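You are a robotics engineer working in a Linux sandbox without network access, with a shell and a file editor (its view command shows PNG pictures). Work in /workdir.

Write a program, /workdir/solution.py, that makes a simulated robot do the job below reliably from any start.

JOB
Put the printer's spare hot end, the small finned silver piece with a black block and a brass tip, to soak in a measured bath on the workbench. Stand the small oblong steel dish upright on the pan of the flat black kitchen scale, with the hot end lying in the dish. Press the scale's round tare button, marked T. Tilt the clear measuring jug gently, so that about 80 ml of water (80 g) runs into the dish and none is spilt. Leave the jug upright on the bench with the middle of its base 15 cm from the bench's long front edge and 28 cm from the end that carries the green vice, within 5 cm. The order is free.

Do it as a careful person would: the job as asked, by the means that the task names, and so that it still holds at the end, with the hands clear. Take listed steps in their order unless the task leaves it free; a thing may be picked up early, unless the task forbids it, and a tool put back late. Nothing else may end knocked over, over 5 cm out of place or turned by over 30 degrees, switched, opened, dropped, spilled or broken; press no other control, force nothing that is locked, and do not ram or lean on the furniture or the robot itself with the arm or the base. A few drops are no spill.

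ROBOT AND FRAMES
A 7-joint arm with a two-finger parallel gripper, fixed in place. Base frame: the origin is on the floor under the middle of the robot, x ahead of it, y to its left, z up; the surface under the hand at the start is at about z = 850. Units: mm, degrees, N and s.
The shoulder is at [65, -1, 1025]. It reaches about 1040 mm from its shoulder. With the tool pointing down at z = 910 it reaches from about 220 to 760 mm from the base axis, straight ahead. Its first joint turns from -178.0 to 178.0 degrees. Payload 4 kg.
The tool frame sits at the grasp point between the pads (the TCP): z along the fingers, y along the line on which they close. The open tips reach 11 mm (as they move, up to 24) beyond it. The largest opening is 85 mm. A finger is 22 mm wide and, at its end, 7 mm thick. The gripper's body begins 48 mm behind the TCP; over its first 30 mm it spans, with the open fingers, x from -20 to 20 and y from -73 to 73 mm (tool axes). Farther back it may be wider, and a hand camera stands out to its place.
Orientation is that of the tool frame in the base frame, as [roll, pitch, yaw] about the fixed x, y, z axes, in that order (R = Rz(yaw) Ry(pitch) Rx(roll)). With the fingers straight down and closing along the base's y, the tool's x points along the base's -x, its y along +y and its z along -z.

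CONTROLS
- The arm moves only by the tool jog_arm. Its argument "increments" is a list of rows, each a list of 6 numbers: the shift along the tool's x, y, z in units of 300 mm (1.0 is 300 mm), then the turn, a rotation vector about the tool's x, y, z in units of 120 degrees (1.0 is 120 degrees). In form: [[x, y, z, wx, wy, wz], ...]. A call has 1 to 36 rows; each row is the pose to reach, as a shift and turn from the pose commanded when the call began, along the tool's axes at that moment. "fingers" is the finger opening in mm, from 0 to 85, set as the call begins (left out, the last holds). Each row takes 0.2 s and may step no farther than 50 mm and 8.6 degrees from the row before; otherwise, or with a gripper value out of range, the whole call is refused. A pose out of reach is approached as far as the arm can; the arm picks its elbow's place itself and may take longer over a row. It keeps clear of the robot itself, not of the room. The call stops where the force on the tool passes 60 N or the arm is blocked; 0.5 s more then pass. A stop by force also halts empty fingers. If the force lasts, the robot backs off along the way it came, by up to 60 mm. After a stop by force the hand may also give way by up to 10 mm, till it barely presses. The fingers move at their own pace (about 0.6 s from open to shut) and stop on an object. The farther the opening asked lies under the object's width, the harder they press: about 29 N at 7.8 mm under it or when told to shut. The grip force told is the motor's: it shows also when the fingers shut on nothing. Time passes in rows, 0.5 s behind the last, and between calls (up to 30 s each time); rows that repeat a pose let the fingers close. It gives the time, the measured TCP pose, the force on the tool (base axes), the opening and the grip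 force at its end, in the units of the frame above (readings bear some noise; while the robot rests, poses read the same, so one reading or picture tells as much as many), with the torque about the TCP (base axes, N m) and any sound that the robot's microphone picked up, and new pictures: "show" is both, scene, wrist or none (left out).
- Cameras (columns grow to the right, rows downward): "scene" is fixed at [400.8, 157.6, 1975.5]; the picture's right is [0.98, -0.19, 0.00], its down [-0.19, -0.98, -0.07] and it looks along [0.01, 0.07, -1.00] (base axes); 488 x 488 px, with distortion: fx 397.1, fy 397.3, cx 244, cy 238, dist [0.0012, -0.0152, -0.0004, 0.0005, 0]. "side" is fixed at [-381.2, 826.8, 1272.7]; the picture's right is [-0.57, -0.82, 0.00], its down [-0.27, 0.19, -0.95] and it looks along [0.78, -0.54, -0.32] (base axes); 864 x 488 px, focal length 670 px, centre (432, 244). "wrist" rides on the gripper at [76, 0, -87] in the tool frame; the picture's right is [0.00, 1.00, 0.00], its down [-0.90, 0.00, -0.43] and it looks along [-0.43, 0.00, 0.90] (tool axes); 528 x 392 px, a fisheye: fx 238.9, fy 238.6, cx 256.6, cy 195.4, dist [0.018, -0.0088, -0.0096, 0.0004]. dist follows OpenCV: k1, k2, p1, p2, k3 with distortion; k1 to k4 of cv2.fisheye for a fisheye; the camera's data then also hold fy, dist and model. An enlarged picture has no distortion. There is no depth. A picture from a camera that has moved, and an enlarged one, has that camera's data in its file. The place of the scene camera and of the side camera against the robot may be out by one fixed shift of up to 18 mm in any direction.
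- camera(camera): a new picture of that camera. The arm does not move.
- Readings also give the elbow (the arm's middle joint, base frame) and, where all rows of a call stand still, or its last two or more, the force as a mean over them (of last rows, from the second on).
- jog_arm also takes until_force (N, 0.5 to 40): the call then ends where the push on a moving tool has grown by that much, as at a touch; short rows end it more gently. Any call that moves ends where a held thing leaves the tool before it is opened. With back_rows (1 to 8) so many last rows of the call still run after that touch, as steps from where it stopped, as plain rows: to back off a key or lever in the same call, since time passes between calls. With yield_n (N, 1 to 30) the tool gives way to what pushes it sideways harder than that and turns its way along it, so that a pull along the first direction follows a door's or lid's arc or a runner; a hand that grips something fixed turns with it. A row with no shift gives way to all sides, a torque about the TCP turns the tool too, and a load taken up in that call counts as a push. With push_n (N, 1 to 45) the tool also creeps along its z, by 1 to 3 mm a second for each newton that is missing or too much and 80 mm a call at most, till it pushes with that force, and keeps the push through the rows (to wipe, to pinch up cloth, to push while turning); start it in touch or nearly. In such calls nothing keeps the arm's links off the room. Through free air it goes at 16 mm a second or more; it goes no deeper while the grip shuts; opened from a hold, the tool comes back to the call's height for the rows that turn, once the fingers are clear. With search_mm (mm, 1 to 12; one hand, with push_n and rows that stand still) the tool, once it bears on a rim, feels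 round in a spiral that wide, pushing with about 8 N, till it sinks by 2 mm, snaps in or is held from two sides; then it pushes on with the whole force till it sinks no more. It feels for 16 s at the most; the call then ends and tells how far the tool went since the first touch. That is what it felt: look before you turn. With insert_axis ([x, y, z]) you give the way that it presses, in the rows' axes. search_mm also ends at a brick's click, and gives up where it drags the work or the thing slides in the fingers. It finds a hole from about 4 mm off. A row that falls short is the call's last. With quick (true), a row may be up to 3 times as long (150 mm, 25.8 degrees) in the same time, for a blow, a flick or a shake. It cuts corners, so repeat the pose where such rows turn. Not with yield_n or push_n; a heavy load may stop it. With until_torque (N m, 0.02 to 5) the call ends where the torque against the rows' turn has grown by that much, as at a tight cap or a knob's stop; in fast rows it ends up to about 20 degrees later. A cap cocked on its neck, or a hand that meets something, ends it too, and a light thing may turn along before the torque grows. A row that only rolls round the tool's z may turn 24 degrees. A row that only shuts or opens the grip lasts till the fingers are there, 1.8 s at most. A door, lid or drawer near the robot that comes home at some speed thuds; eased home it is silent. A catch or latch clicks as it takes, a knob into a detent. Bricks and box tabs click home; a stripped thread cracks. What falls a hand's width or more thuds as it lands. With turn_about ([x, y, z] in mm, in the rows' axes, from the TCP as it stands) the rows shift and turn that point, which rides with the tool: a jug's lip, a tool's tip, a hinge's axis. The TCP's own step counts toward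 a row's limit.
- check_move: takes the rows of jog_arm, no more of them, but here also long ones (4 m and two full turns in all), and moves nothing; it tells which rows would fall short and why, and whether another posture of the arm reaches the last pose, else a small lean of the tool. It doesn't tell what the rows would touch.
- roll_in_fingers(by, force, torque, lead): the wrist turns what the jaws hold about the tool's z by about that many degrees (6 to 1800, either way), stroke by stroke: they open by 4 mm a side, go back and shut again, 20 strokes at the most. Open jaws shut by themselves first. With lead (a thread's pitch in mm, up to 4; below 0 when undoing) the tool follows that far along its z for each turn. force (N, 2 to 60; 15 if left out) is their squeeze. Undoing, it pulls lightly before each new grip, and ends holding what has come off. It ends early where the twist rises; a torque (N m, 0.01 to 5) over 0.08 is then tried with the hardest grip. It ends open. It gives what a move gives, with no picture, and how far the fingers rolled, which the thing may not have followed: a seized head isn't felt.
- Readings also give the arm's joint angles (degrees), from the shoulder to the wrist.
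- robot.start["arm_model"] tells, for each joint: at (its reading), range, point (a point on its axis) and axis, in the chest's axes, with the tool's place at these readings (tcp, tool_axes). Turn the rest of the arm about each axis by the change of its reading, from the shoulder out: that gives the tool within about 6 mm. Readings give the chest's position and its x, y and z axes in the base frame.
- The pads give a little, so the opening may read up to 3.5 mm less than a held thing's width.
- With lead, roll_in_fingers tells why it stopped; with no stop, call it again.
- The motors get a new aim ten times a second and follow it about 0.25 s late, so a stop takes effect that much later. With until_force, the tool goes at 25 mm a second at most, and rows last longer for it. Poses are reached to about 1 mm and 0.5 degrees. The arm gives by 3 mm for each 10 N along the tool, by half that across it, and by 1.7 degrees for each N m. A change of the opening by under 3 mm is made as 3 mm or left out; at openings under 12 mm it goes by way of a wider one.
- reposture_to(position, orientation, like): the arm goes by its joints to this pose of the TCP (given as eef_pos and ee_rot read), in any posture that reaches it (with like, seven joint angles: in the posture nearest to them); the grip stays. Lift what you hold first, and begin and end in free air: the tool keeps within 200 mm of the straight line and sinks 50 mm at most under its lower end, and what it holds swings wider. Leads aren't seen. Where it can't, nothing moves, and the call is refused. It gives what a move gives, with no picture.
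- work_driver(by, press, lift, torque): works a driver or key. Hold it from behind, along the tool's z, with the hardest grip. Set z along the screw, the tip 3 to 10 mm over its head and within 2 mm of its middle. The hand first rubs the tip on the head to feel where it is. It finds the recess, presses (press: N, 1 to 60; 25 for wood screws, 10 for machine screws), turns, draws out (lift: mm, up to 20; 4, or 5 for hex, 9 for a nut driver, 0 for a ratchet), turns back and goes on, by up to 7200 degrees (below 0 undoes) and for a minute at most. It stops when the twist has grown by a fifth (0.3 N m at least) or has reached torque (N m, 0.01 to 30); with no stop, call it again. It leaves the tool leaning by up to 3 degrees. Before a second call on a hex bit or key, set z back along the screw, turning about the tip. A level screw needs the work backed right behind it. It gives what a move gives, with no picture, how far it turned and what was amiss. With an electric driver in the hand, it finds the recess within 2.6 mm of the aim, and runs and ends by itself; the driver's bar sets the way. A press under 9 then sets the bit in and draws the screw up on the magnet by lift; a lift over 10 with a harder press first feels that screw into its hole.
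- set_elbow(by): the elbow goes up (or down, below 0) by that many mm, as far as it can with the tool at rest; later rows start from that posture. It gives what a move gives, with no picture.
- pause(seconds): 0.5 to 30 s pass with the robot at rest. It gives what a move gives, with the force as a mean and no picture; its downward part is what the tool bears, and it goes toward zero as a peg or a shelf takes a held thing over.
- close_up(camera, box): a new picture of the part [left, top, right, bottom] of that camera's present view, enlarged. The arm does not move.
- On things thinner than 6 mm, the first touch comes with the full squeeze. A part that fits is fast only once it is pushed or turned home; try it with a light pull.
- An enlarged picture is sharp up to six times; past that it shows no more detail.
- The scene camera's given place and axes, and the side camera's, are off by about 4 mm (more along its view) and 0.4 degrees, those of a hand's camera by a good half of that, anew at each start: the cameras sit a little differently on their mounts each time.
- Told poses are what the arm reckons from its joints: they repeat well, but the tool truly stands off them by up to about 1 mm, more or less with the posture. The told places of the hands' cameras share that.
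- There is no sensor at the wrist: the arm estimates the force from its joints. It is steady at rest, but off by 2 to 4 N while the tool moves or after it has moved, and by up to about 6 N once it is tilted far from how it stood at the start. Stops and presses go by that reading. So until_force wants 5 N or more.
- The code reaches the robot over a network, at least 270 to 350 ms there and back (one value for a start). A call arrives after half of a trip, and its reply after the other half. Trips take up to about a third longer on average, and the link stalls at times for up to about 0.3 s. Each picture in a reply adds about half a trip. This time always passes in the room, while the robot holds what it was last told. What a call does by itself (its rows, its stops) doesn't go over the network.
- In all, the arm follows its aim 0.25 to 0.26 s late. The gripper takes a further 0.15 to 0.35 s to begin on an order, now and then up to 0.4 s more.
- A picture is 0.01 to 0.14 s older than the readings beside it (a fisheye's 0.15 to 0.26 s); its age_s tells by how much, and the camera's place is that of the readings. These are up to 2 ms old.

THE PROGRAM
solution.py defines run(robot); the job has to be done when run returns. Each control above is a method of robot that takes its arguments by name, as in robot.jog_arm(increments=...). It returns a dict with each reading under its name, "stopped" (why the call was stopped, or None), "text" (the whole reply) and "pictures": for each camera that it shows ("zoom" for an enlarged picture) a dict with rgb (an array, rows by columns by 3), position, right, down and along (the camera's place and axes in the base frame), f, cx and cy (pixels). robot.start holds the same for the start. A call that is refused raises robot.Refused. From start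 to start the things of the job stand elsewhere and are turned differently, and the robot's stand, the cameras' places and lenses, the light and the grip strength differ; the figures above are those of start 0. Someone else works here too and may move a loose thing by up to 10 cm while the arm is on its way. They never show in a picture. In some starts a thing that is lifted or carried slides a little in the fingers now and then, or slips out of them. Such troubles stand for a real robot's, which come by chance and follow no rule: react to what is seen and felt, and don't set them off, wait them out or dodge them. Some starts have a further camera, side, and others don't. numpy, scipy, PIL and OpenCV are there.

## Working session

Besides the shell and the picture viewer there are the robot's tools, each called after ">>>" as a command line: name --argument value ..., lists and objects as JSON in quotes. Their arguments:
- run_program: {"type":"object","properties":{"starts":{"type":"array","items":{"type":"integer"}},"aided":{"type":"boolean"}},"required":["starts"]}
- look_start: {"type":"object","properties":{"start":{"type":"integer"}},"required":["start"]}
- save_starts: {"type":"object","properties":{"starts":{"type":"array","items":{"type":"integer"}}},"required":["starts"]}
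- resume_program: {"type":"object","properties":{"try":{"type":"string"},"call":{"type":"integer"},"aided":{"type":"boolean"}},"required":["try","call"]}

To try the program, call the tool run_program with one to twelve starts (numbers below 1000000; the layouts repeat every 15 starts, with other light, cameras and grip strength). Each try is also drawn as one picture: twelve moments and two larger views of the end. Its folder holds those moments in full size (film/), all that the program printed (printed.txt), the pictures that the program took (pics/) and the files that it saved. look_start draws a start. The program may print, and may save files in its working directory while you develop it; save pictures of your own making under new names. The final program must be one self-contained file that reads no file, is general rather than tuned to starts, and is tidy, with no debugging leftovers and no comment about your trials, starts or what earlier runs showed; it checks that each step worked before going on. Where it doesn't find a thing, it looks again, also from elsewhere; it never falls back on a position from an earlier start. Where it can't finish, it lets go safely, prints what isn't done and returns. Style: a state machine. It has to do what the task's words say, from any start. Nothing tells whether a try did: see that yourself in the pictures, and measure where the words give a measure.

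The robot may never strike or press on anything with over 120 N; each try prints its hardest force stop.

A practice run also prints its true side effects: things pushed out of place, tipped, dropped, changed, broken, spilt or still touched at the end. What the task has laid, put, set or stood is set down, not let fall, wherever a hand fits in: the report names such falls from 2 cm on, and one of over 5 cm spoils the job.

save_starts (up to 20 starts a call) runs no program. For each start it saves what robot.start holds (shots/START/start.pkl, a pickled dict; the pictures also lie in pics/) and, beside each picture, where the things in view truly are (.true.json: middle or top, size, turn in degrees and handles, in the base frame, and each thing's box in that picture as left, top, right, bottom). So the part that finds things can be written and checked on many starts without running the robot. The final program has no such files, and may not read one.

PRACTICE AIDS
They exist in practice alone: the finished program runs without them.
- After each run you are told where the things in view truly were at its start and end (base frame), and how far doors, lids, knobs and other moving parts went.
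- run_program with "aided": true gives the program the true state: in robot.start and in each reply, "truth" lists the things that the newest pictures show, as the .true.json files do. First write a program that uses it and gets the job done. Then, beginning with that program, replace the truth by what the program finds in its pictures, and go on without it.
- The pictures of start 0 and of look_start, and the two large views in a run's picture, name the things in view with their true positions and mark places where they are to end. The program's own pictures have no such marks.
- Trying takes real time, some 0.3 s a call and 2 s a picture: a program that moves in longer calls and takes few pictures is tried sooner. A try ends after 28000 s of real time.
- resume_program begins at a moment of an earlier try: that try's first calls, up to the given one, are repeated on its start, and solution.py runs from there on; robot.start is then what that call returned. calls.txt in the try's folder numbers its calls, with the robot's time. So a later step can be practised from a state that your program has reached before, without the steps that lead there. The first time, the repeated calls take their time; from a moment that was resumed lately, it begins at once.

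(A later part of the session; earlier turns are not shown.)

>>> run_program --starts '[0,2,4,8,11,12,21,22,24,25,28,33]' --aided true

```text
start 0: the program ran to its end; ended at 191 s after 104 calls; force stops 0; side effects: none; picture: runs/019_start0/film.png
truly, at the start (base frame, mm): spare hot end middle [525.0, 240.0, 861.0], turned -136.0 degrees; steel dish middle [622.0, 304.0, 864.0], turned -139.0 degrees; kitchen scale tare button middle [206.0, 529.0, 869.0], slid to -0.0 (shut 0.0, open 2.0); measuring jug middle [686.0, 191.0, 922.0], turned -45.0 degrees; workbench top [403.0, 346.0, 850.0], turned -135.0 degrees; kitchen scale pan top [241.0, 641.0, 868.0], turned -45.0 degrees; small bolt middle [261.0, 455.0, 854.0], turned -115.0 degrees; small bolt middle [273.0, 492.0, 854.0], turned -5.0 degrees; green circuit board middle [346.0, 467.0, 858.0], turned -135.0 degrees; blue wire end middle [315.0, 535.0, 851.0], turned -120.0 degrees; blue circuit board middle [400.0, 414.0, 858.0], turned -125.0 degrees; kitchen scale middle [228.0, 629.0, 859.0], turned -45.0 degrees; nail brush middle [453.0, 297.0, 867.0], turned -53.0 degrees
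truly, at the end (base frame, mm): spare hot end middle [236.0, 659.0, 883.0], turned -45.0 degrees; steel dish middle [247.0, 648.0, 882.0], turned -45.0 degrees; kitchen scale tare button middle [206.0, 529.0, 869.0], slid to -0.0 (shut 0.0, open 2.0); measuring jug middle [618.0, -67.0, 922.0], turned -45.0 degrees; workbench top [403.0, 346.0, 850.0], turned -135.0 degrees; kitchen scale pan top [241.0, 641.0, 868.0], turned -45.0 degrees; printed gear middle [672.0, 71.0, 854.0], turned -135.0 degrees; sponge middle [781.0, -28.0, 866.0]; small bolt middle [585.0, 151.0, 854.0], turned 65.0 degrees; felt applicator middle [764.0, 57.0, 872.0], turned -125.0 degrees; bed glue tin middle [824.0, 138.0, 860.0], turned -135.0 degrees; bath dial middle [788.0, 236.0, 887.0], turned to 0.0 degrees (shut 0.0, open 120.0); nail brush middle [453.0, 297.0, 867.0], turned -53.0 degrees; purple battery cell middle [549.0, 327.0, 859.0], turned -142.0 degrees
truly, parts that move: kitchen scale tare button slides from 0 (shut) to 2 (open) mm: -0 at the start, -0 to -0 on the way, -0 at the end; bath dial turns from 0 (shut) to 120 (open) degrees: 0 at the start, 0 to 0 on the way, 0 at the end; soldering dial turns from 0 (shut) to 220 (open) degrees: 0 at the start, 0 to 0 on the way, 0 at the end; sprung charger contact slides from 0 (shut) to 5 (open) mm: -0 at the start, -0 to -0 on the way, -0 at the end; dryer dial turns from 0 (shut) to 270 (open) degrees: 0 at the start, 0 to 0 on the way, 0 at the end; hot plate dial turns from 0 (shut) to 220 (open) degrees: 0 at the start, 0 to 0 on the way, 0 at the end; vice jaw slides from 0 (shut) to 80 (open) mm: -0 at the start, -0 to -0 on the way, -0 at the end

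start 2: the program ran to its end; ended at 134 s after 79 calls; force stops 0; side effects: none; picture: runs/019_start2/film.png
truly, at the start (base frame, mm): spare hot end middle [605.0, 237.0, 861.0], turned -155.0 degrees; steel dish middle [693.0, 304.0, 864.0], turned -139.0 degrees; kitchen scale tare button middle [277.0, 529.0, 869.0], slid to -0.0 (shut 0.0, open 2.0); measuring jug middle [757.0, 191.0, 922.0], turned -45.0 degrees; workbench top [474.0, 347.0, 850.0], turned -135.0 degrees; kitchen scale pan top [312.0, 641.0, 868.0], turned -45.0 degrees; nail brush middle [523.0, 297.0, 867.0], turned -53.0 degrees; blue circuit board middle [470.0, 414.0, 858.0], turned -125.0 degrees; green battery cell middle [585.0, 362.0, 859.0], turned -130.0 degrees; green circuit board middle [417.0, 467.0, 858.0], turned -135.0 degrees; small bolt middle [332.0, 455.0, 854.0], turned -115.0 degrees; purple battery cell middle [620.0, 327.0, 859.0], turned -142.0 degrees; small bolt middle [344.0, 492.0, 854.0], turned -5.0 degrees; solder wire dispenser middle [564.0, 419.0, 858.0], turned -132.0 degrees; small bolt middle [656.0, 151.0, 854.0], turned 65.0 degrees; cordless soldering iron middle [615.0, 559.0, 1029.0], turned -135.0 degrees
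truly, at the end (base frame, mm): spare hot end middle [306.0, 662.0, 879.0], turned -45.0 degrees; steel dish middle [713.0, 327.0, 864.0], turned -139.0 degrees; kitchen scale tare button middle [277.0, 529.0, 869.0], slid to -0.0 (shut 0.0, open 2.0); measuring jug middle [757.0, 191.0, 922.0], turned -45.0 degrees; workbench top [474.0, 347.0, 850.0], turned -135.0 degrees; kitchen scale pan top [312.0, 641.0, 868.0], turned -45.0 degrees; small bolt middle [656.0, 151.0, 854.0], turned 65.0 degrees; nail brush middle [523.0, 297.0, 867.0], turned -53.0 degrees; purple battery cell middle [620.0, 327.0, 859.0], turned -142.0 degrees; printed gear middle [742.0, 71.0, 854.0], turned -135.0 degrees; green battery cell middle [585.0, 362.0, 859.0], turned -130.0 degrees; felt applicator middle [834.0, 57.0, 872.0], turned -125.0 degrees; bath dial middle [858.0, 236.0, 887.0], turned to 0.0 degrees (shut 0.0, open 120.0); cordless soldering iron middle [615.0, 559.0, 1029.0], turned -135.0 degrees; blue circuit board middle [470.0, 414.0, 858.0], turned -125.0 degrees; solder wire dispenser middle [564.0, 419.0, 858.0], turned -132.0 degrees
truly, parts that move: kitchen scale tare button slides from 0 (shut) to 2 (open) mm: -0 at the start, -0 to -0 on the way, -0 at the end; soldering dial turns from 0 (shut) to 220 (open) degrees: 0 at the start, 0 to 0 on the way, 0 at the end; sprung charger contact slides from 0 (shut) to 5 (open) mm: -0 at the start, -0 to -0 on the way, -0 at the end; bath dial turns from 0 (shut) to 120 (open) degrees: 0 at the start, 0 to 0 on the way, 0 at the end; dryer dial turns from 0 (shut) to 270 (open) degrees: 0 at the start, 0 to 0 on the way, 0 at the end; hot plate dial turns from 0 (shut) to 220 (open) degrees: 0 at the start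, 0 to 0 on the way, 0 at the end

start 4: the program ran to its end; ended at 119 s after 67 calls; force stops 0; side effects: none; picture: runs/019_start4/film.png
truly, at the start (base frame, mm): spare hot end middle [633.0, 232.0, 861.0], turned -105.0 degrees; steel dish middle [555.0, 138.0, 864.0], turned 164.0 degrees; kitchen scale tare button middle [277.0, 529.0, 869.0], slid to -0.0 (shut 0.0, open 2.0); measuring jug middle [757.0, 191.0, 922.0], turned -45.0 degrees; workbench top [474.0, 347.0, 850.0], turned -135.0 degrees; kitchen scale pan top [312.0, 641.0, 868.0], turned -45.0 degrees; small bolt middle [332.0, 455.0, 854.0], turned -115.0 degrees; green circuit board middle [417.0, 467.0, 858.0], turned -135.0 degrees; blue circuit board middle [470.0, 414.0, 858.0], turned -125.0 degrees; nail brush middle [523.0, 297.0, 867.0], turned -53.0 degrees; kitchen scale middle [299.0, 629.0, 859.0], turned -45.0 degrees; half printed block middle [456.0, 555.0, 858.0], turned -108.0 degrees
truly, at the end (base frame, mm): spare hot end middle [306.0, 662.0, 883.0], turned -45.0 degrees; steel dish middle [319.0, 650.0, 882.0], turned -45.0 degrees; kitchen scale tare button middle [277.0, 529.0, 869.0], slid to -0.0 (shut 0.0, open 2.0); measuring jug middle [757.0, 191.0, 922.0], turned -45.0 degrees; workbench top [474.0, 347.0, 850.0], turned -135.0 degrees; kitchen scale pan top [312.0, 641.0, 868.0], turned -45.0 degrees; small bolt middle [656.0, 151.0, 854.0], turned 65.0 degrees; nail brush middle [523.0, 297.0, 867.0], turned -53.0 degrees; purple battery cell middle [620.0, 327.0, 859.0], turned -142.0 degrees; printed gear middle [742.0, 71.0, 854.0], turned -135.0 degrees; green battery cell middle [585.0, 362.0, 859.0], turned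 -130.0 degrees; felt applicator middle [834.0, 57.0, 872.0], turned -125.0 degrees; bath dial middle [858.0, 236.0, 887.0], turned to 0.0 degrees (shut 0.0, open 120.0); solder wire dispenser middle [564.0, 419.0, 858.0], turned -132.0 degrees; blue circuit board middle [470.0, 414.0, 858.0], turned -125.0 degrees; cordless soldering iron middle [615.0, 559.0, 1029.0], turned -135.0 degrees
truly, parts that move: kitchen scale tare button slides from 0 (shut) to 2 (open) mm: -0 at the start, -0 to -0 on the way, -0 at the end; soldering dial turns from 0 (shut) to 220 (open) degrees: 0 at the start, 0 to 0 on the way, 0 at the end; bath dial turns from 0 (shut) to 120 (open) degrees: 0 at the start, 0 to 0 on the way, 0 at the end; dryer dial turns from 0 (shut) to 270 (open) degrees: 0 at the start, 0 to 0 on the way, 0 at the end; hot plate dial turns from 0 (shut) to 220 (open) degrees: 0 at the start, 0 to 0 on the way, 0 at the end; sprung charger contact slides from 0 (shut) to 5 (open) mm: -0 at the start, -0 to -0 on the way, -0 at the end

start 8: the program ran to its end; ended at 106 s after 60 calls; force stops 0; side effects: none; picture: runs/019_start8/film.png
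truly, at the start (base frame, mm): spare hot end middle [599.0, 203.0, 861.0], turned 35.0 degrees; steel dish middle [513.0, 106.0, 864.0], turned -128.0 degrees; kitchen scale tare button middle [242.0, 494.0, 869.0], slid to -0.0 (shut 0.0, open 2.0); measuring jug middle [721.0, 156.0, 922.0], turned -45.0 degrees; workbench top [438.0, 311.0, 850.0], turned -135.0 degrees; kitchen scale pan top [276.0, 606.0, 868.0], turned -45.0 degrees; green circuit board middle [382.0, 431.0, 858.0], turned -135.0 degrees; kitchen scale middle [264.0, 593.0, 859.0], turned -45.0 degrees; blue circuit board middle [435.0, 378.0, 858.0], turned -125.0 degrees
truly, at the end (base frame, mm): spare hot end middle [269.0, 626.0, 883.0], turned 135.0 degrees; steel dish middle [284.0, 612.0, 882.0], turned -45.0 degrees; kitchen scale tare button middle [242.0, 494.0, 869.0], slid to -0.0 (shut 0.0, open 2.0); measuring jug middle [721.0, 156.0, 922.0], turned -45.0 degrees; workbench top [438.0, 311.0, 850.0], turned -135.0 degrees; kitchen scale pan top [276.0, 606.0, 868.0], turned -45.0 degrees; small bolt middle [620.0, 116.0, 854.0], turned 65.0 degrees; nail brush middle [488.0, 262.0, 867.0], turned -53.0 degrees; printed gear middle [707.0, 35.0, 854.0], turned -135.0 degrees; purple battery cell middle [584.0, 291.0, 859.0], turned -142.0 degrees; green battery cell middle [549.0, 327.0, 859.0], turned -130.0 degrees; bath dial middle [823.0, 201.0, 887.0], turned to 0.0 degrees (shut 0.0, open 120.0); felt applicator middle [799.0, 21.0, 872.0], turned -125.0 degrees; cordless soldering iron middle [580.0, 524.0, 1029.0], turned -135.0 degrees; bed glue tin middle [859.0, 103.0, 860.0], turned -135.0 degrees; cell charger middle [679.0, 396.0, 866.0], turned -135.0 degrees
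truly, parts that move: kitchen scale tare button slides from 0 (shut) to 2 (open) mm: -0 at the start, -0 to -0 on the way, -0 at the end; soldering dial turns from 0 (shut) to 220 (open) degrees: 0 at the start, 0 to 0 on the way, 0 at the end; dryer dial turns from 0 (shut) to 270 (open) degrees: 0 at the start, 0 to 0 on the way, 0 at the end; hot plate dial turns from 0 (shut) to 220 (open) degrees: 0 at the start, 0 to 0 on the way, 0 at the end; dryer lid turns from 0 (shut) to 100 (open) degrees: -0 at the start, -0 to -0 on the way, -0 at the end; bath dial turns from 0 (shut) to 120 (open) degrees: 0 at the start, 0 to 0 on the way, 0 at the end

start 11: the program ran to its end; ended at 241 s after 139 calls; force stops 0; side effects: none; picture: runs/019_start11/film.png
truly, at the start (base frame, mm): spare hot end middle [550.0, 243.0, 861.0], turned 141.0 degrees; steel dish middle [622.0, 304.0, 864.0], turned -139.0 degrees; kitchen scale tare button middle [206.0, 529.0, 869.0], slid to -0.0 (shut 0.0, open 2.0); measuring jug middle [686.0, 191.0, 922.0], turned -45.0 degrees; workbench top [403.0, 346.0, 850.0], turned -135.0 degrees; kitchen scale pan top [241.0, 641.0, 868.0], turned -45.0 degrees; small bolt middle [261.0, 455.0, 854.0], turned -115.0 degrees; small bolt middle [273.0, 492.0, 854.0], turned -5.0 degrees; red wire end middle [382.0, 347.0, 851.0], turned -75.0 degrees; green circuit board middle [346.0, 467.0, 858.0], turned -135.0 degrees; blue circuit board middle [400.0, 414.0, 858.0], turned -125.0 degrees; nail brush middle [453.0, 297.0, 867.0], turned -53.0 degrees; blue wire end middle [315.0, 535.0, 851.0], turned -120.0 degrees; cordless soldering iron middle [545.0, 559.0, 1029.0], turned -135.0 degrees;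 half printed block middle [385.0, 555.0, 858.0], turned -108.0 degrees; kitchen scale middle [228.0, 629.0, 859.0], turned -45.0 degrees
truly, at the end (base frame, mm): spare hot end middle [236.0, 661.0, 883.0], turned 135.0 degrees; steel dish middle [248.0, 648.0, 882.0], turned -45.0 degrees; kitchen scale tare button middle [206.0, 529.0, 869.0], slid to -0.0 (shut 0.0, open 2.0); measuring jug middle [619.0, -66.0, 922.0], turned -45.0 degrees; workbench top [403.0, 346.0, 850.0], turned -135.0 degrees; kitchen scale pan top [241.0, 641.0, 868.0], turned -45.0 degrees; printed gear middle [672.0, 71.0, 854.0], turned -135.0 degrees; sponge middle [781.0, -28.0, 866.0]; small bolt middle [585.0, 151.0, 854.0], turned 65.0 degrees; felt applicator middle [764.0, 57.0, 872.0], turned -125.0 degrees; bed glue tin middle [824.0, 138.0, 860.0], turned -135.0 degrees; bath dial middle [788.0, 236.0, 887.0], turned to 0.0 degrees (shut 0.0, open 120.0); nail brush middle [453.0, 297.0, 867.0], turned -53.0 degrees; purple battery cell middle [549.0, 327.0, 859.0], turned -142.0 degrees
truly, parts that move: kitchen scale tare button slides from 0 (shut) to 2 (open) mm: -0 at the start, -0 to -0 on the way, -0 at the end; bath dial turns from 0 (shut) to 120 (open) degrees: 0 at the start, 0 to 0 on the way, 0 at the end; soldering dial turns from 0 (shut) to 220 (open) degrees: 0 at the start, 0 to 0 on the way, 0 at the end; sprung charger contact slides from 0 (shut) to 5 (open) mm: -0 at the start, -0 to -0 on the way, -0 at the end; dryer dial turns from 0 (shut) to 270 (open) degrees: 0 at the start, 0 to 0 on the way, 0 at the end; hot plate dial turns from 0 (shut) to 220 (open) degrees: 0 at the start, 0 to 0 on the way, 0 at the end; vice jaw slides from 0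 (shut) to 80 (open) mm: -0 at the start, -0 to -0 on the way, -0 at the end

start 12: the program ran to its end; ended at 205 s after 109 calls; force stops 0; side effects: none; picture: runs/019_start12/film.png
truly, at the start (base frame, mm): spare hot end middle [525.0, 282.0, 861.0], turned -100.0 degrees; steel dish middle [373.0, 263.0, 864.0], turned -50.0 degrees; kitchen scale tare button middle [171.0, 564.0, 869.0], slid to -0.0 (shut 0.0, open 2.0); measuring jug middle [651.0, 226.0, 922.0], turned -45.0 degrees; workbench top [368.0, 382.0, 850.0], turned -135.0 degrees; kitchen scale pan top [206.0, 677.0, 868.0], turned -45.0 degrees; nail brush middle [417.0, 332.0, 867.0], turned -53.0 degrees; blue circuit board middle [364.0, 449.0, 858.0], turned -125.0 degrees; green circuit board middle [311.0, 502.0, 858.0], turned -135.0 degrees; green battery cell middle [479.0, 397.0, 859.0], turned -130.0 degrees; purple battery cell middle [514.0, 362.0, 859.0], turned -142.0 degrees; cordless soldering iron middle [509.0, 594.0, 1029.0], turned -135.0 degrees; solder wire dispenser middle [458.0, 454.0, 858.0], turned -132.0 degrees; half printed block middle [350.0, 590.0, 858.0], turned -108.0 degrees; soldering dial middle [485.0, 533.0, 886.0], turned to 0.0 degrees (shut 0.0, open 220.0)
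truly, at the end (base frame, mm): spare hot end middle [201.0, 697.0, 883.0], turned 135.0 degrees; steel dish middle [214.0, 684.0, 882.0], turned -45.0 degrees; kitchen scale tare button middle [171.0, 564.0, 869.0], slid to -0.0 (shut 0.0, open 2.0); measuring jug middle [583.0, -31.0, 922.0], turned -46.0 degrees; workbench top [368.0, 382.0, 850.0], turned -135.0 degrees; kitchen scale pan top [206.0, 677.0, 868.0], turned -45.0 degrees; printed gear middle [636.0, 106.0, 854.0], turned -135.0 degrees; sponge middle [745.0, 7.0, 866.0]; small bolt middle [550.0, 187.0, 854.0], turned 65.0 degrees; felt applicator middle [728.0, 92.0, 872.0], turned -125.0 degrees; bed glue tin middle [788.0, 173.0, 860.0], turned -135.0 degrees; bath dial middle [752.0, 271.0, 887.0], turned to 0.0 degrees (shut 0.0, open 120.0); nail brush middle [417.0, 332.0, 867.0], turned -53.0 degrees; purple battery cell middle [514.0, 362.0, 859.0], turned -142.0 degrees; vice jaw middle [955.0, -22.0, 920.0], slid to -0.0 (shut 0.0, open 80.0)
truly, parts that move: kitchen scale tare button slides from 0 (shut) to 2 (open) mm: -0 at the start, -0 to -0 on the way, -0 at the end; soldering dial turns from 0 (shut) to 220 (open) degrees: 0 at the start, 0 to 0 on the way, 0 at the end; bath dial turns from 0 (shut) to 120 (open) degrees: 0 at the start, 0 to 0 on the way, 0 at the end; dryer dial turns from 0 (shut) to 270 (open) degrees: 0 at the start, 0 to 0 on the way, 0 at the end; hot plate dial turns from 0 (shut) to 220 (open) degrees: 0 at the start, 0 to 0 on the way, 0 at the end; sprung charger contact slides from 0 (shut) to 5 (open) mm: -0 at the start, -0 to -0 on the way, -0 at the end; vice jaw slides from 0 (shut) to 80 (open) mm: -0 at the start, -0 to -0 on the way, -0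 at the end

start 21: the program ran to its end; ended at 139 s after 75 calls; force stops 0; side effects: none; picture: runs/019_start21/film.png
truly, at the start (base frame, mm): spare hot end middle [597.0, 267.0, 861.0], turned -105.0 degrees; steel dish middle [452.0, 233.0, 864.0], turned 146.0 degrees; kitchen scale tare button middle [242.0, 564.0, 869.0], slid to -0.0 (shut 0.0, open 2.0); measuring jug middle [721.0, 226.0, 922.0], turned -45.0 degrees; workbench top [438.0, 382.0, 850.0], turned -135.0 degrees; kitchen scale pan top [276.0, 677.0, 868.0], turned -45.0 degrees; nail brush middle [488.0, 332.0, 867.0], turned -53.0 degrees; purple battery cell middle [584.0, 362.0, 859.0], turned -142.0 degrees; green battery cell middle [549.0, 397.0, 859.0], turned -130.0 degrees; printed gear middle [707.0, 106.0, 854.0], turned -135.0 degrees; blue circuit board middle [435.0, 449.0, 858.0], turned -125.0 degrees; black wire end middle [353.0, 446.0, 851.0], turned -35.0 degrees
truly, at the end (base frame, mm): spare hot end middle [272.0, 699.0, 883.0], turned -45.0 degrees; steel dish middle [286.0, 683.0, 882.0], turned -46.0 degrees; kitchen scale tare button middle [242.0, 564.0, 869.0], slid to -0.0 (shut 0.0, open 2.0); measuring jug middle [721.0, 226.0, 922.0], turned -45.0 degrees; workbench top [438.0, 382.0, 850.0], turned -135.0 degrees; kitchen scale pan top [276.0, 677.0, 868.0], turned -45.0 degrees; small bolt middle [620.0, 187.0, 854.0], turned 65.0 degrees; nail brush middle [488.0, 332.0, 867.0], turned -53.0 degrees; printed gear middle [707.0, 106.0, 854.0], turned -135.0 degrees; purple battery cell middle [584.0, 362.0, 859.0], turned -142.0 degrees; green battery cell middle [549.0, 397.0, 859.0], turned -130.0 degrees;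 felt applicator middle [799.0, 92.0, 872.0], turned -125.0 degrees; bath dial middle [823.0, 272.0, 887.0], turned to 0.0 degrees (shut 0.0, open 120.0); bed glue tin middle [859.0, 173.0, 860.0], turned -135.0 degrees; cordless soldering iron middle [580.0, 594.0, 1029.0], turned -135.0 degrees; sponge middle [816.0, 7.0, 866.0]
truly, parts that move: kitchen scale tare button slides from 0 (shut) to 2 (open) mm: -0 at the start, -0 to -0 on the way, -0 at the end; bath dial turns from 0 (shut) to 120 (open) degrees: 0 at the start, 0 to 0 on the way, 0 at the end; soldering dial turns from 0 (shut) to 220 (open) degrees: 0 at the start, 0 to 0 on the way, 0 at the end; dryer dial turns from 0 (shut) to 270 (open) degrees: 0 at the start, 0 to 0 on the way, 0 at the end; hot plate dial turns from 0 (shut) to 220 (open) degrees: 0 at the start, 0 to 0 on the way, 0 at the end; sprung charger contact slides from 0 (shut) to 5 (open) mm: -0 at the start, -0 to -0 on the way, -0 at the end

start 22: the program ran to its end; ended at 203 s after 104 calls; force stops 0; side effects: none; picture: runs/019_start22/film.png
truly, at the start (base frame, mm): spare hot end middle [527.0, 267.0, 861.0], turned -105.0 degrees; steel dish middle [433.0, 166.0, 864.0], turned 114.0 degrees; kitchen scale tare button middle [171.0, 564.0, 869.0], slid to -0.0 (shut 0.0, open 2.0); measuring jug middle [650.0, 226.0, 922.0], turned -45.0 degrees; workbench top [368.0, 382.0, 850.0], turned -135.0 degrees; kitchen scale pan top [206.0, 677.0, 868.0], turned -45.0 degrees; nail brush middle [417.0, 332.0, 867.0], turned -53.0 degrees; printed gear middle [636.0, 106.0, 854.0], turned -135.0 degrees; purple battery cell middle [514.0, 362.0, 859.0], turned -142.0 degrees; green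 battery cell middle [479.0, 397.0, 859.0], turned -130.0 degrees; blue circuit board middle [364.0, 449.0, 858.0], turned -125.0 degrees
truly, at the end (base frame, mm): spare hot end middle [201.0, 698.0, 883.0], turned -45.0 degrees; steel dish middle [213.0, 685.0, 882.0], turned 135.0 degrees; kitchen scale tare button middle [171.0, 564.0, 869.0], slid to -0.0 (shut 0.0, open 2.0); measuring jug middle [583.0, -31.0, 922.0], turned -45.0 degrees; workbench top [368.0, 382.0, 850.0], turned -135.0 degrees; kitchen scale pan top [206.0, 677.0, 868.0], turned -45.0 degrees; printed gear middle [636.0, 106.0, 854.0], turned -135.0 degrees; sponge middle [745.0, 7.0, 866.0]; small bolt middle [550.0, 187.0, 854.0], turned 65.0 degrees; felt applicator middle [728.0, 92.0, 872.0], turned -125.0 degrees; bed glue tin middle [788.0, 173.0, 860.0], turned -135.0 degrees; bath dial middle [752.0, 272.0, 887.0], turned to 0.0 degrees (shut 0.0, open 120.0); nail brush middle [417.0, 332.0, 867.0], turned -53.0 degrees; purple battery cell middle [514.0, 362.0, 859.0], turned -142.0 degrees
truly, parts that move: kitchen scale tare button slides from 0 (shut) to 2 (open) mm: -0 at the start, -0 to -0 on the way, -0 at the end; bath dial turns from 0 (shut) to 120 (open) degrees: 0 at the start, 0 to 0 on the way, 0 at the end; dryer dial turns from 0 (shut) to 270 (open) degrees: 0 at the start, 0 to 0 on the way, 0 at the end; hot plate dial turns from 0 (shut) to 220 (open) degrees: 0 at the start, 0 to 0 on the way, 0 at the end; soldering dial turns from 0 (shut) to 220 (open) degrees: 0 at the start, 0 to 0 on the way, 0 at the end; sprung charger contact slides from 0 (shut) to 5 (open) mm: -0 at the start, -0 to -0 on the way, -0 at the end; vice jaw slides from 0 (shut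) to 80 (open) mm: -0 at the start, -0 to -0 on the way, -0 at the end

start 24: the program ran to its end; ended at 115 s after 61 calls; force stops 0; side effects: none; picture: runs/019_start24/film.png
truly, at the start (base frame, mm): spare hot end middle [597.0, 196.0, 861.0], turned -105.0 degrees; steel dish middle [468.0, 134.0, 864.0], turned 122.0 degrees; kitchen scale tare button middle [242.0, 494.0, 869.0], slid to -0.0 (shut 0.0, open 2.0); measuring jug middle [721.0, 156.0, 922.0], turned -45.0 degrees; workbench top [438.0, 311.0, 850.0], turned -135.0 degrees; kitchen scale pan top [276.0, 606.0, 868.0], turned -45.0 degrees; nail brush middle [488.0, 262.0, 867.0], turned -53.0 degrees; blue circuit board middle [435.0, 378.0, 858.0], turned -125.0 degrees; green battery cell middle [549.0, 326.0, 859.0], turned -130.0 degrees; cordless soldering iron middle [580.0, 523.0, 1029.0], turned -135.0 degrees; purple battery cell middle [584.0, 291.0, 859.0], turned -142.0 degrees; green circuit board middle [382.0, 431.0, 858.0], turned -135.0 degrees; solder wire dispenser middle [529.0, 383.0, 858.0], turned -132.0 degrees; soldering dial middle [556.0, 462.0, 886.0], turned to 0.0 degrees (shut 0.0, open 220.0); small bolt middle [621.0, 116.0, 854.0], turned 65.0 degrees; half printed block middle [421.0, 520.0, 858.0], turned -108.0 degrees
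truly, at the end (base frame, mm): spare hot end middle [270.0, 626.0, 883.0], turned -45.0 degrees; steel dish middle [284.0, 613.0, 882.0], turned -45.0 degrees; kitchen scale tare button middle [242.0, 494.0, 869.0], slid to -0.0 (shut 0.0, open 2.0); measuring jug middle [721.0, 156.0, 922.0], turned -45.0 degrees; workbench top [438.0, 311.0, 850.0], turned -135.0 degrees; kitchen scale pan top [276.0, 606.0, 868.0], turned -45.0 degrees; small bolt middle [621.0, 116.0, 854.0], turned 65.0 degrees; nail brush middle [488.0, 262.0, 867.0], turned -53.0 degrees; purple battery cell middle [584.0, 291.0, 859.0], turned -142.0 degrees; printed gear middle [707.0, 35.0, 854.0], turned -135.0 degrees; green battery cell middle [549.0, 326.0, 859.0], turned -130.0 degrees; bath dial middle [823.0, 201.0, 887.0], turned to 0.0 degrees (shut 0.0, open 120.0); felt applicator middle [799.0, 21.0, 872.0], turned -125.0 degrees; cordless soldering iron middle [580.0, 523.0, 1029.0], turned -135.0 degrees; bed glue tin middle [859.0, 103.0, 860.0], turned -135.0 degrees; cell charger middle [679.0, 396.0, 866.0], turned -135.0 degrees
truly, parts that move: kitchen scale tare button slides from 0 (shut) to 2 (open) mm: -0 at the start, -0 to -0 on the way, -0 at the end; soldering dial turns from 0 (shut) to 220 (open) degrees: 0 at the start, 0 to 0 on the way, 0 at the end; dryer dial turns from 0 (shut) to 270 (open) degrees: 0 at the start, 0 to 0 on the way, 0 at the end; hot plate dial turns from 0 (shut) to 220 (open) degrees: 0 at the start, 0 to 0 on the way, 0 at the end; bath dial turns from 0 (shut) to 120 (open) degrees: 0 at the start, 0 to 0 on the way, 0 at the end; dryer lid turns from 0 (shut) to 100 (open) degrees: -0 at the start, -0 to -0 on the way, -0 at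 the end

start 25: the program ran to its end; ended at 197 s after 104 calls; force stops 0; side effects: none; picture: runs/019_start25/film.png
truly, at the start (base frame, mm): spare hot end middle [527.0, 267.0, 861.0], turned -105.0 degrees; steel dish middle [389.0, 216.0, 864.0], turned -23.0 degrees; kitchen scale tare button middle [171.0, 564.0, 869.0], slid to -0.0 (shut 0.0, open 2.0); measuring jug middle [650.0, 226.0, 922.0], turned -45.0 degrees; workbench top [368.0, 382.0, 850.0], turned -135.0 degrees; kitchen scale pan top [206.0, 677.0, 868.0], turned -45.0 degrees; nail brush middle [417.0, 332.0, 867.0], turned -53.0 degrees; blue circuit board middle [364.0, 449.0, 858.0], turned -125.0 degrees; green circuit board middle [311.0, 502.0, 858.0], turned -135.0 degrees; cordless soldering iron middle [509.0, 594.0, 1029.0], turned -135.0 degrees; green battery cell middle [479.0, 397.0, 859.0], turned -130.0 degrees
truly, at the end (base frame, mm): spare hot end middle [193.0, 678.0, 879.0], turned -62.0 degrees; steel dish middle [234.0, 699.0, 882.0], turned 126.0 degrees; kitchen scale tare button middle [171.0, 564.0, 869.0], slid to -0.0 (shut 0.0, open 2.0); measuring jug middle [582.0, -32.0, 922.0], turned -45.0 degrees; workbench top [368.0, 382.0, 850.0], turned -135.0 degrees; kitchen scale pan top [206.0, 677.0, 868.0], turned -45.0 degrees; printed gear middle [636.0, 106.0, 854.0], turned -135.0 degrees; sponge middle [745.0, 7.0, 866.0]; small bolt middle [550.0, 187.0, 854.0], turned 65.0 degrees; felt applicator middle [728.0, 92.0, 872.0], turned -125.0 degrees; bed glue tin middle [788.0, 173.0, 860.0], turned -135.0 degrees; bath dial middle [752.0, 272.0, 887.0], turned to 0.0 degrees (shut 0.0, open 120.0); nail brush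 middle [417.0, 332.0, 867.0], turned -53.0 degrees; purple battery cell middle [514.0, 362.0, 859.0], turned -142.0 degrees
truly, parts that move: kitchen scale tare button slides from 0 (shut) to 2 (open) mm: -0 at the start, -0 to -0 on the way, -0 at the end; bath dial turns from 0 (shut) to 120 (open) degrees: 0 at the start, 0 to 0 on the way, 0 at the end; soldering dial turns from 0 (shut) to 220 (open) degrees: 0 at the start, 0 to 0 on the way, 0 at the end; dryer dial turns from 0 (shut) to 270 (open) degrees: 0 at the start, 0 to 0 on the way, 0 at the end; hot plate dial turns from 0 (shut) to 220 (open) degrees: 0 at the start, 0 to 0 on the way, 0 at the end; sprung charger contact slides from 0 (shut) to 5 (open) mm: -0 at the start, -0 to -0 on the way, -0 at the end; dryer lid turns from 0 (shut) to 100 (open) degrees: -0 at the start, -0 to -0 on the way, -0 at the end; vice jaw slides from 0 (shut) to 80 (open) mm: -0 at the start, -0 to -0 on the way, -0 at the end

start 28: the program ran to its end; ended at 202 s after 104 calls; force stops 0; side effects: none; picture: runs/019_start28/film.png
truly, at the start (base frame, mm): spare hot end middle [562.0, 232.0, 861.0], turned -105.0 degrees; steel dish middle [466.0, 121.0, 864.0], turned 171.0 degrees; kitchen scale tare button middle [206.0, 529.0, 869.0], slid to -0.0 (shut 0.0, open 2.0); measuring jug middle [686.0, 191.0, 922.0], turned -45.0 degrees; workbench top [403.0, 347.0, 850.0], turned -135.0 degrees; kitchen scale pan top [241.0, 641.0, 868.0], turned -45.0 degrees; nail brush middle [452.0, 297.0, 867.0], turned -53.0 degrees; red wire end middle [381.0, 347.0, 851.0], turned -75.0 degrees; blue circuit board middle [399.0, 414.0, 858.0], turned -125.0 degrees; green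 battery cell middle [514.0, 362.0, 859.0], turned -130.0 degrees; cordless soldering iron middle [545.0, 559.0, 1029.0], turned -135.0 degrees; purple battery cell middle [549.0, 327.0, 859.0], turned -142.0 degrees; green circuit board middle [346.0, 467.0, 858.0], turned -135.0 degrees; solder wire dispenser middle [494.0, 419.0, 858.0], turned -132.0 degrees; small bolt middle [261.0, 455.0, 854.0], turned -115.0 degrees; soldering dial middle [520.0, 498.0, 886.0], turned to 0.0 degrees (shut 0.0, open 220.0)
truly, at the end (base frame, mm): spare hot end middle [499.0, 193.0, 861.0], turned -78.0 degrees; steel dish middle [249.0, 650.0, 882.0], turned -45.0 degrees; kitchen scale tare button middle [206.0, 529.0, 869.0], slid to -0.0 (shut 0.0, open 2.0); measuring jug middle [618.0, -64.0, 922.0], turned -45.0 degrees; workbench top [403.0, 347.0, 850.0], turned -135.0 degrees; kitchen scale pan top [241.0, 641.0, 868.0], turned -45.0 degrees; printed gear middle [672.0, 71.0, 854.0], turned -135.0 degrees; sponge middle [781.0, -28.0, 866.0]; small bolt middle [585.0, 151.0, 854.0], turned 65.0 degrees; felt applicator middle [764.0, 57.0, 872.0], turned -125.0 degrees; bed glue tin middle [824.0, 138.0, 860.0], turned -135.0 degrees; bath dial middle [788.0, 236.0, 887.0], turned to 0.0 degrees (shut 0.0, open 120.0); nail brush middle [452.0, 297.0, 867.0], turned -53.0 degrees; purple battery cell middle [549.0, 327.0, 859.0], turned -142.0 degrees; vice jaw middle [990.0, -57.0, 920.0], slid to -0.0 (shut 0.0, open 80.0)
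truly, parts that move: kitchen scale tare button slides from 0 (shut) to 2 (open) mm: -0 at the start, -0 to -0 on the way, -0 at the end; soldering dial turns from 0 (shut) to 220 (open) degrees: 0 at the start, 0 to 0 on the way, 0 at the end; bath dial turns from 0 (shut) to 120 (open) degrees: 0 at the start, 0 to 0 on the way, 0 at the end; dryer dial turns from 0 (shut) to 270 (open) degrees: 0 at the start, 0 to 0 on the way, 0 at the end; hot plate dial turns from 0 (shut) to 220 (open) degrees: 0 at the start, 0 to 0 on the way, 0 at the end; sprung charger contact slides from 0 (shut) to 5 (open) mm: -0 at the start, -0 to -0 on the way, -0 at the end; vice jaw slides from 0 (shut) to 80 (open) mm: -0 at the start, -0 to -0 on the way, -0 at the end

start 33: the program ran to its end; ended at 134 s after 74 calls; force stops 0; side effects: none; picture: runs/019_start33/film.png
truly, at the start (base frame, mm): spare hot end middle [597.0, 267.0, 861.0], turned -105.0 degrees; steel dish middle [482.0, 190.0, 864.0], turned 9.0 degrees; kitchen scale tare button middle [242.0, 564.0, 869.0], slid to -0.0 (shut 0.0, open 2.0); measuring jug middle [721.0, 226.0, 922.0], turned -45.0 degrees; workbench top [438.0, 382.0, 850.0], turned -135.0 degrees; kitchen scale pan top [276.0, 677.0, 868.0], turned -45.0 degrees; small bolt middle [620.0, 187.0, 854.0], turned 65.0 degrees; nail brush middle [488.0, 332.0, 867.0], turned -53.0 degrees; printed gear middle [707.0, 106.0, 854.0], turned -135.0 degrees; purple battery cell middle [584.0, 362.0, 859.0], turned -142.0 degrees
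truly, at the end (base frame, mm): spare hot end middle [269.0, 698.0, 883.0], turned -45.0 degrees; steel dish middle [282.0, 685.0, 882.0], turned 135.0 degrees; kitchen scale tare button middle [242.0, 564.0, 869.0], slid to -0.0 (shut 0.0, open 2.0); measuring jug middle [721.0, 226.0, 922.0], turned -45.0 degrees; workbench top [438.0, 382.0, 850.0], turned -135.0 degrees; kitchen scale pan top [276.0, 677.0, 868.0], turned -45.0 degrees; small bolt middle [620.0, 187.0, 854.0], turned 65.0 degrees; nail brush middle [488.0, 332.0, 867.0], turned -53.0 degrees; printed gear middle [707.0, 106.0, 854.0], turned -135.0 degrees; purple battery cell middle [584.0, 362.0, 859.0], turned -142.0 degrees; green battery cell middle [549.0, 397.0, 859.0], turned -130.0 degrees; felt applicator middle [799.0, 92.0, 872.0], turned -125.0 degrees; bath dial middle [823.0, 272.0, 887.0], turned to 0.0 degrees (shut 0.0, open 120.0); cordless soldering iron middle [580.0, 594.0, 1029.0], turned -135.0 degrees; solder wire dispenser middle [529.0, 454.0, 858.0], turned -132.0 degrees; bed glue tin middle [859.0, 173.0, 860.0], turned -135.0 degrees
truly, parts that move: kitchen scale tare button slides from 0 (shut) to 2 (open) mm: -0 at the start, -0 to -0 on the way, -0 at the end; bath dial turns from 0 (shut) to 120 (open) degrees: 0 at the start, 0 to 0 on the way, 0 at the end; soldering dial turns from 0 (shut) to 220 (open) degrees: 0 at the start, 0 to 0 on the way, 0 at the end; dryer dial turns from 0 (shut) to 270 (open) degrees: 0 at the start, 0 to 0 on the way, 0 at the end; hot plate dial turns from 0 (shut) to 220 (open) degrees: 0 at the start, 0 to 0 on the way, 0 at the end
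```

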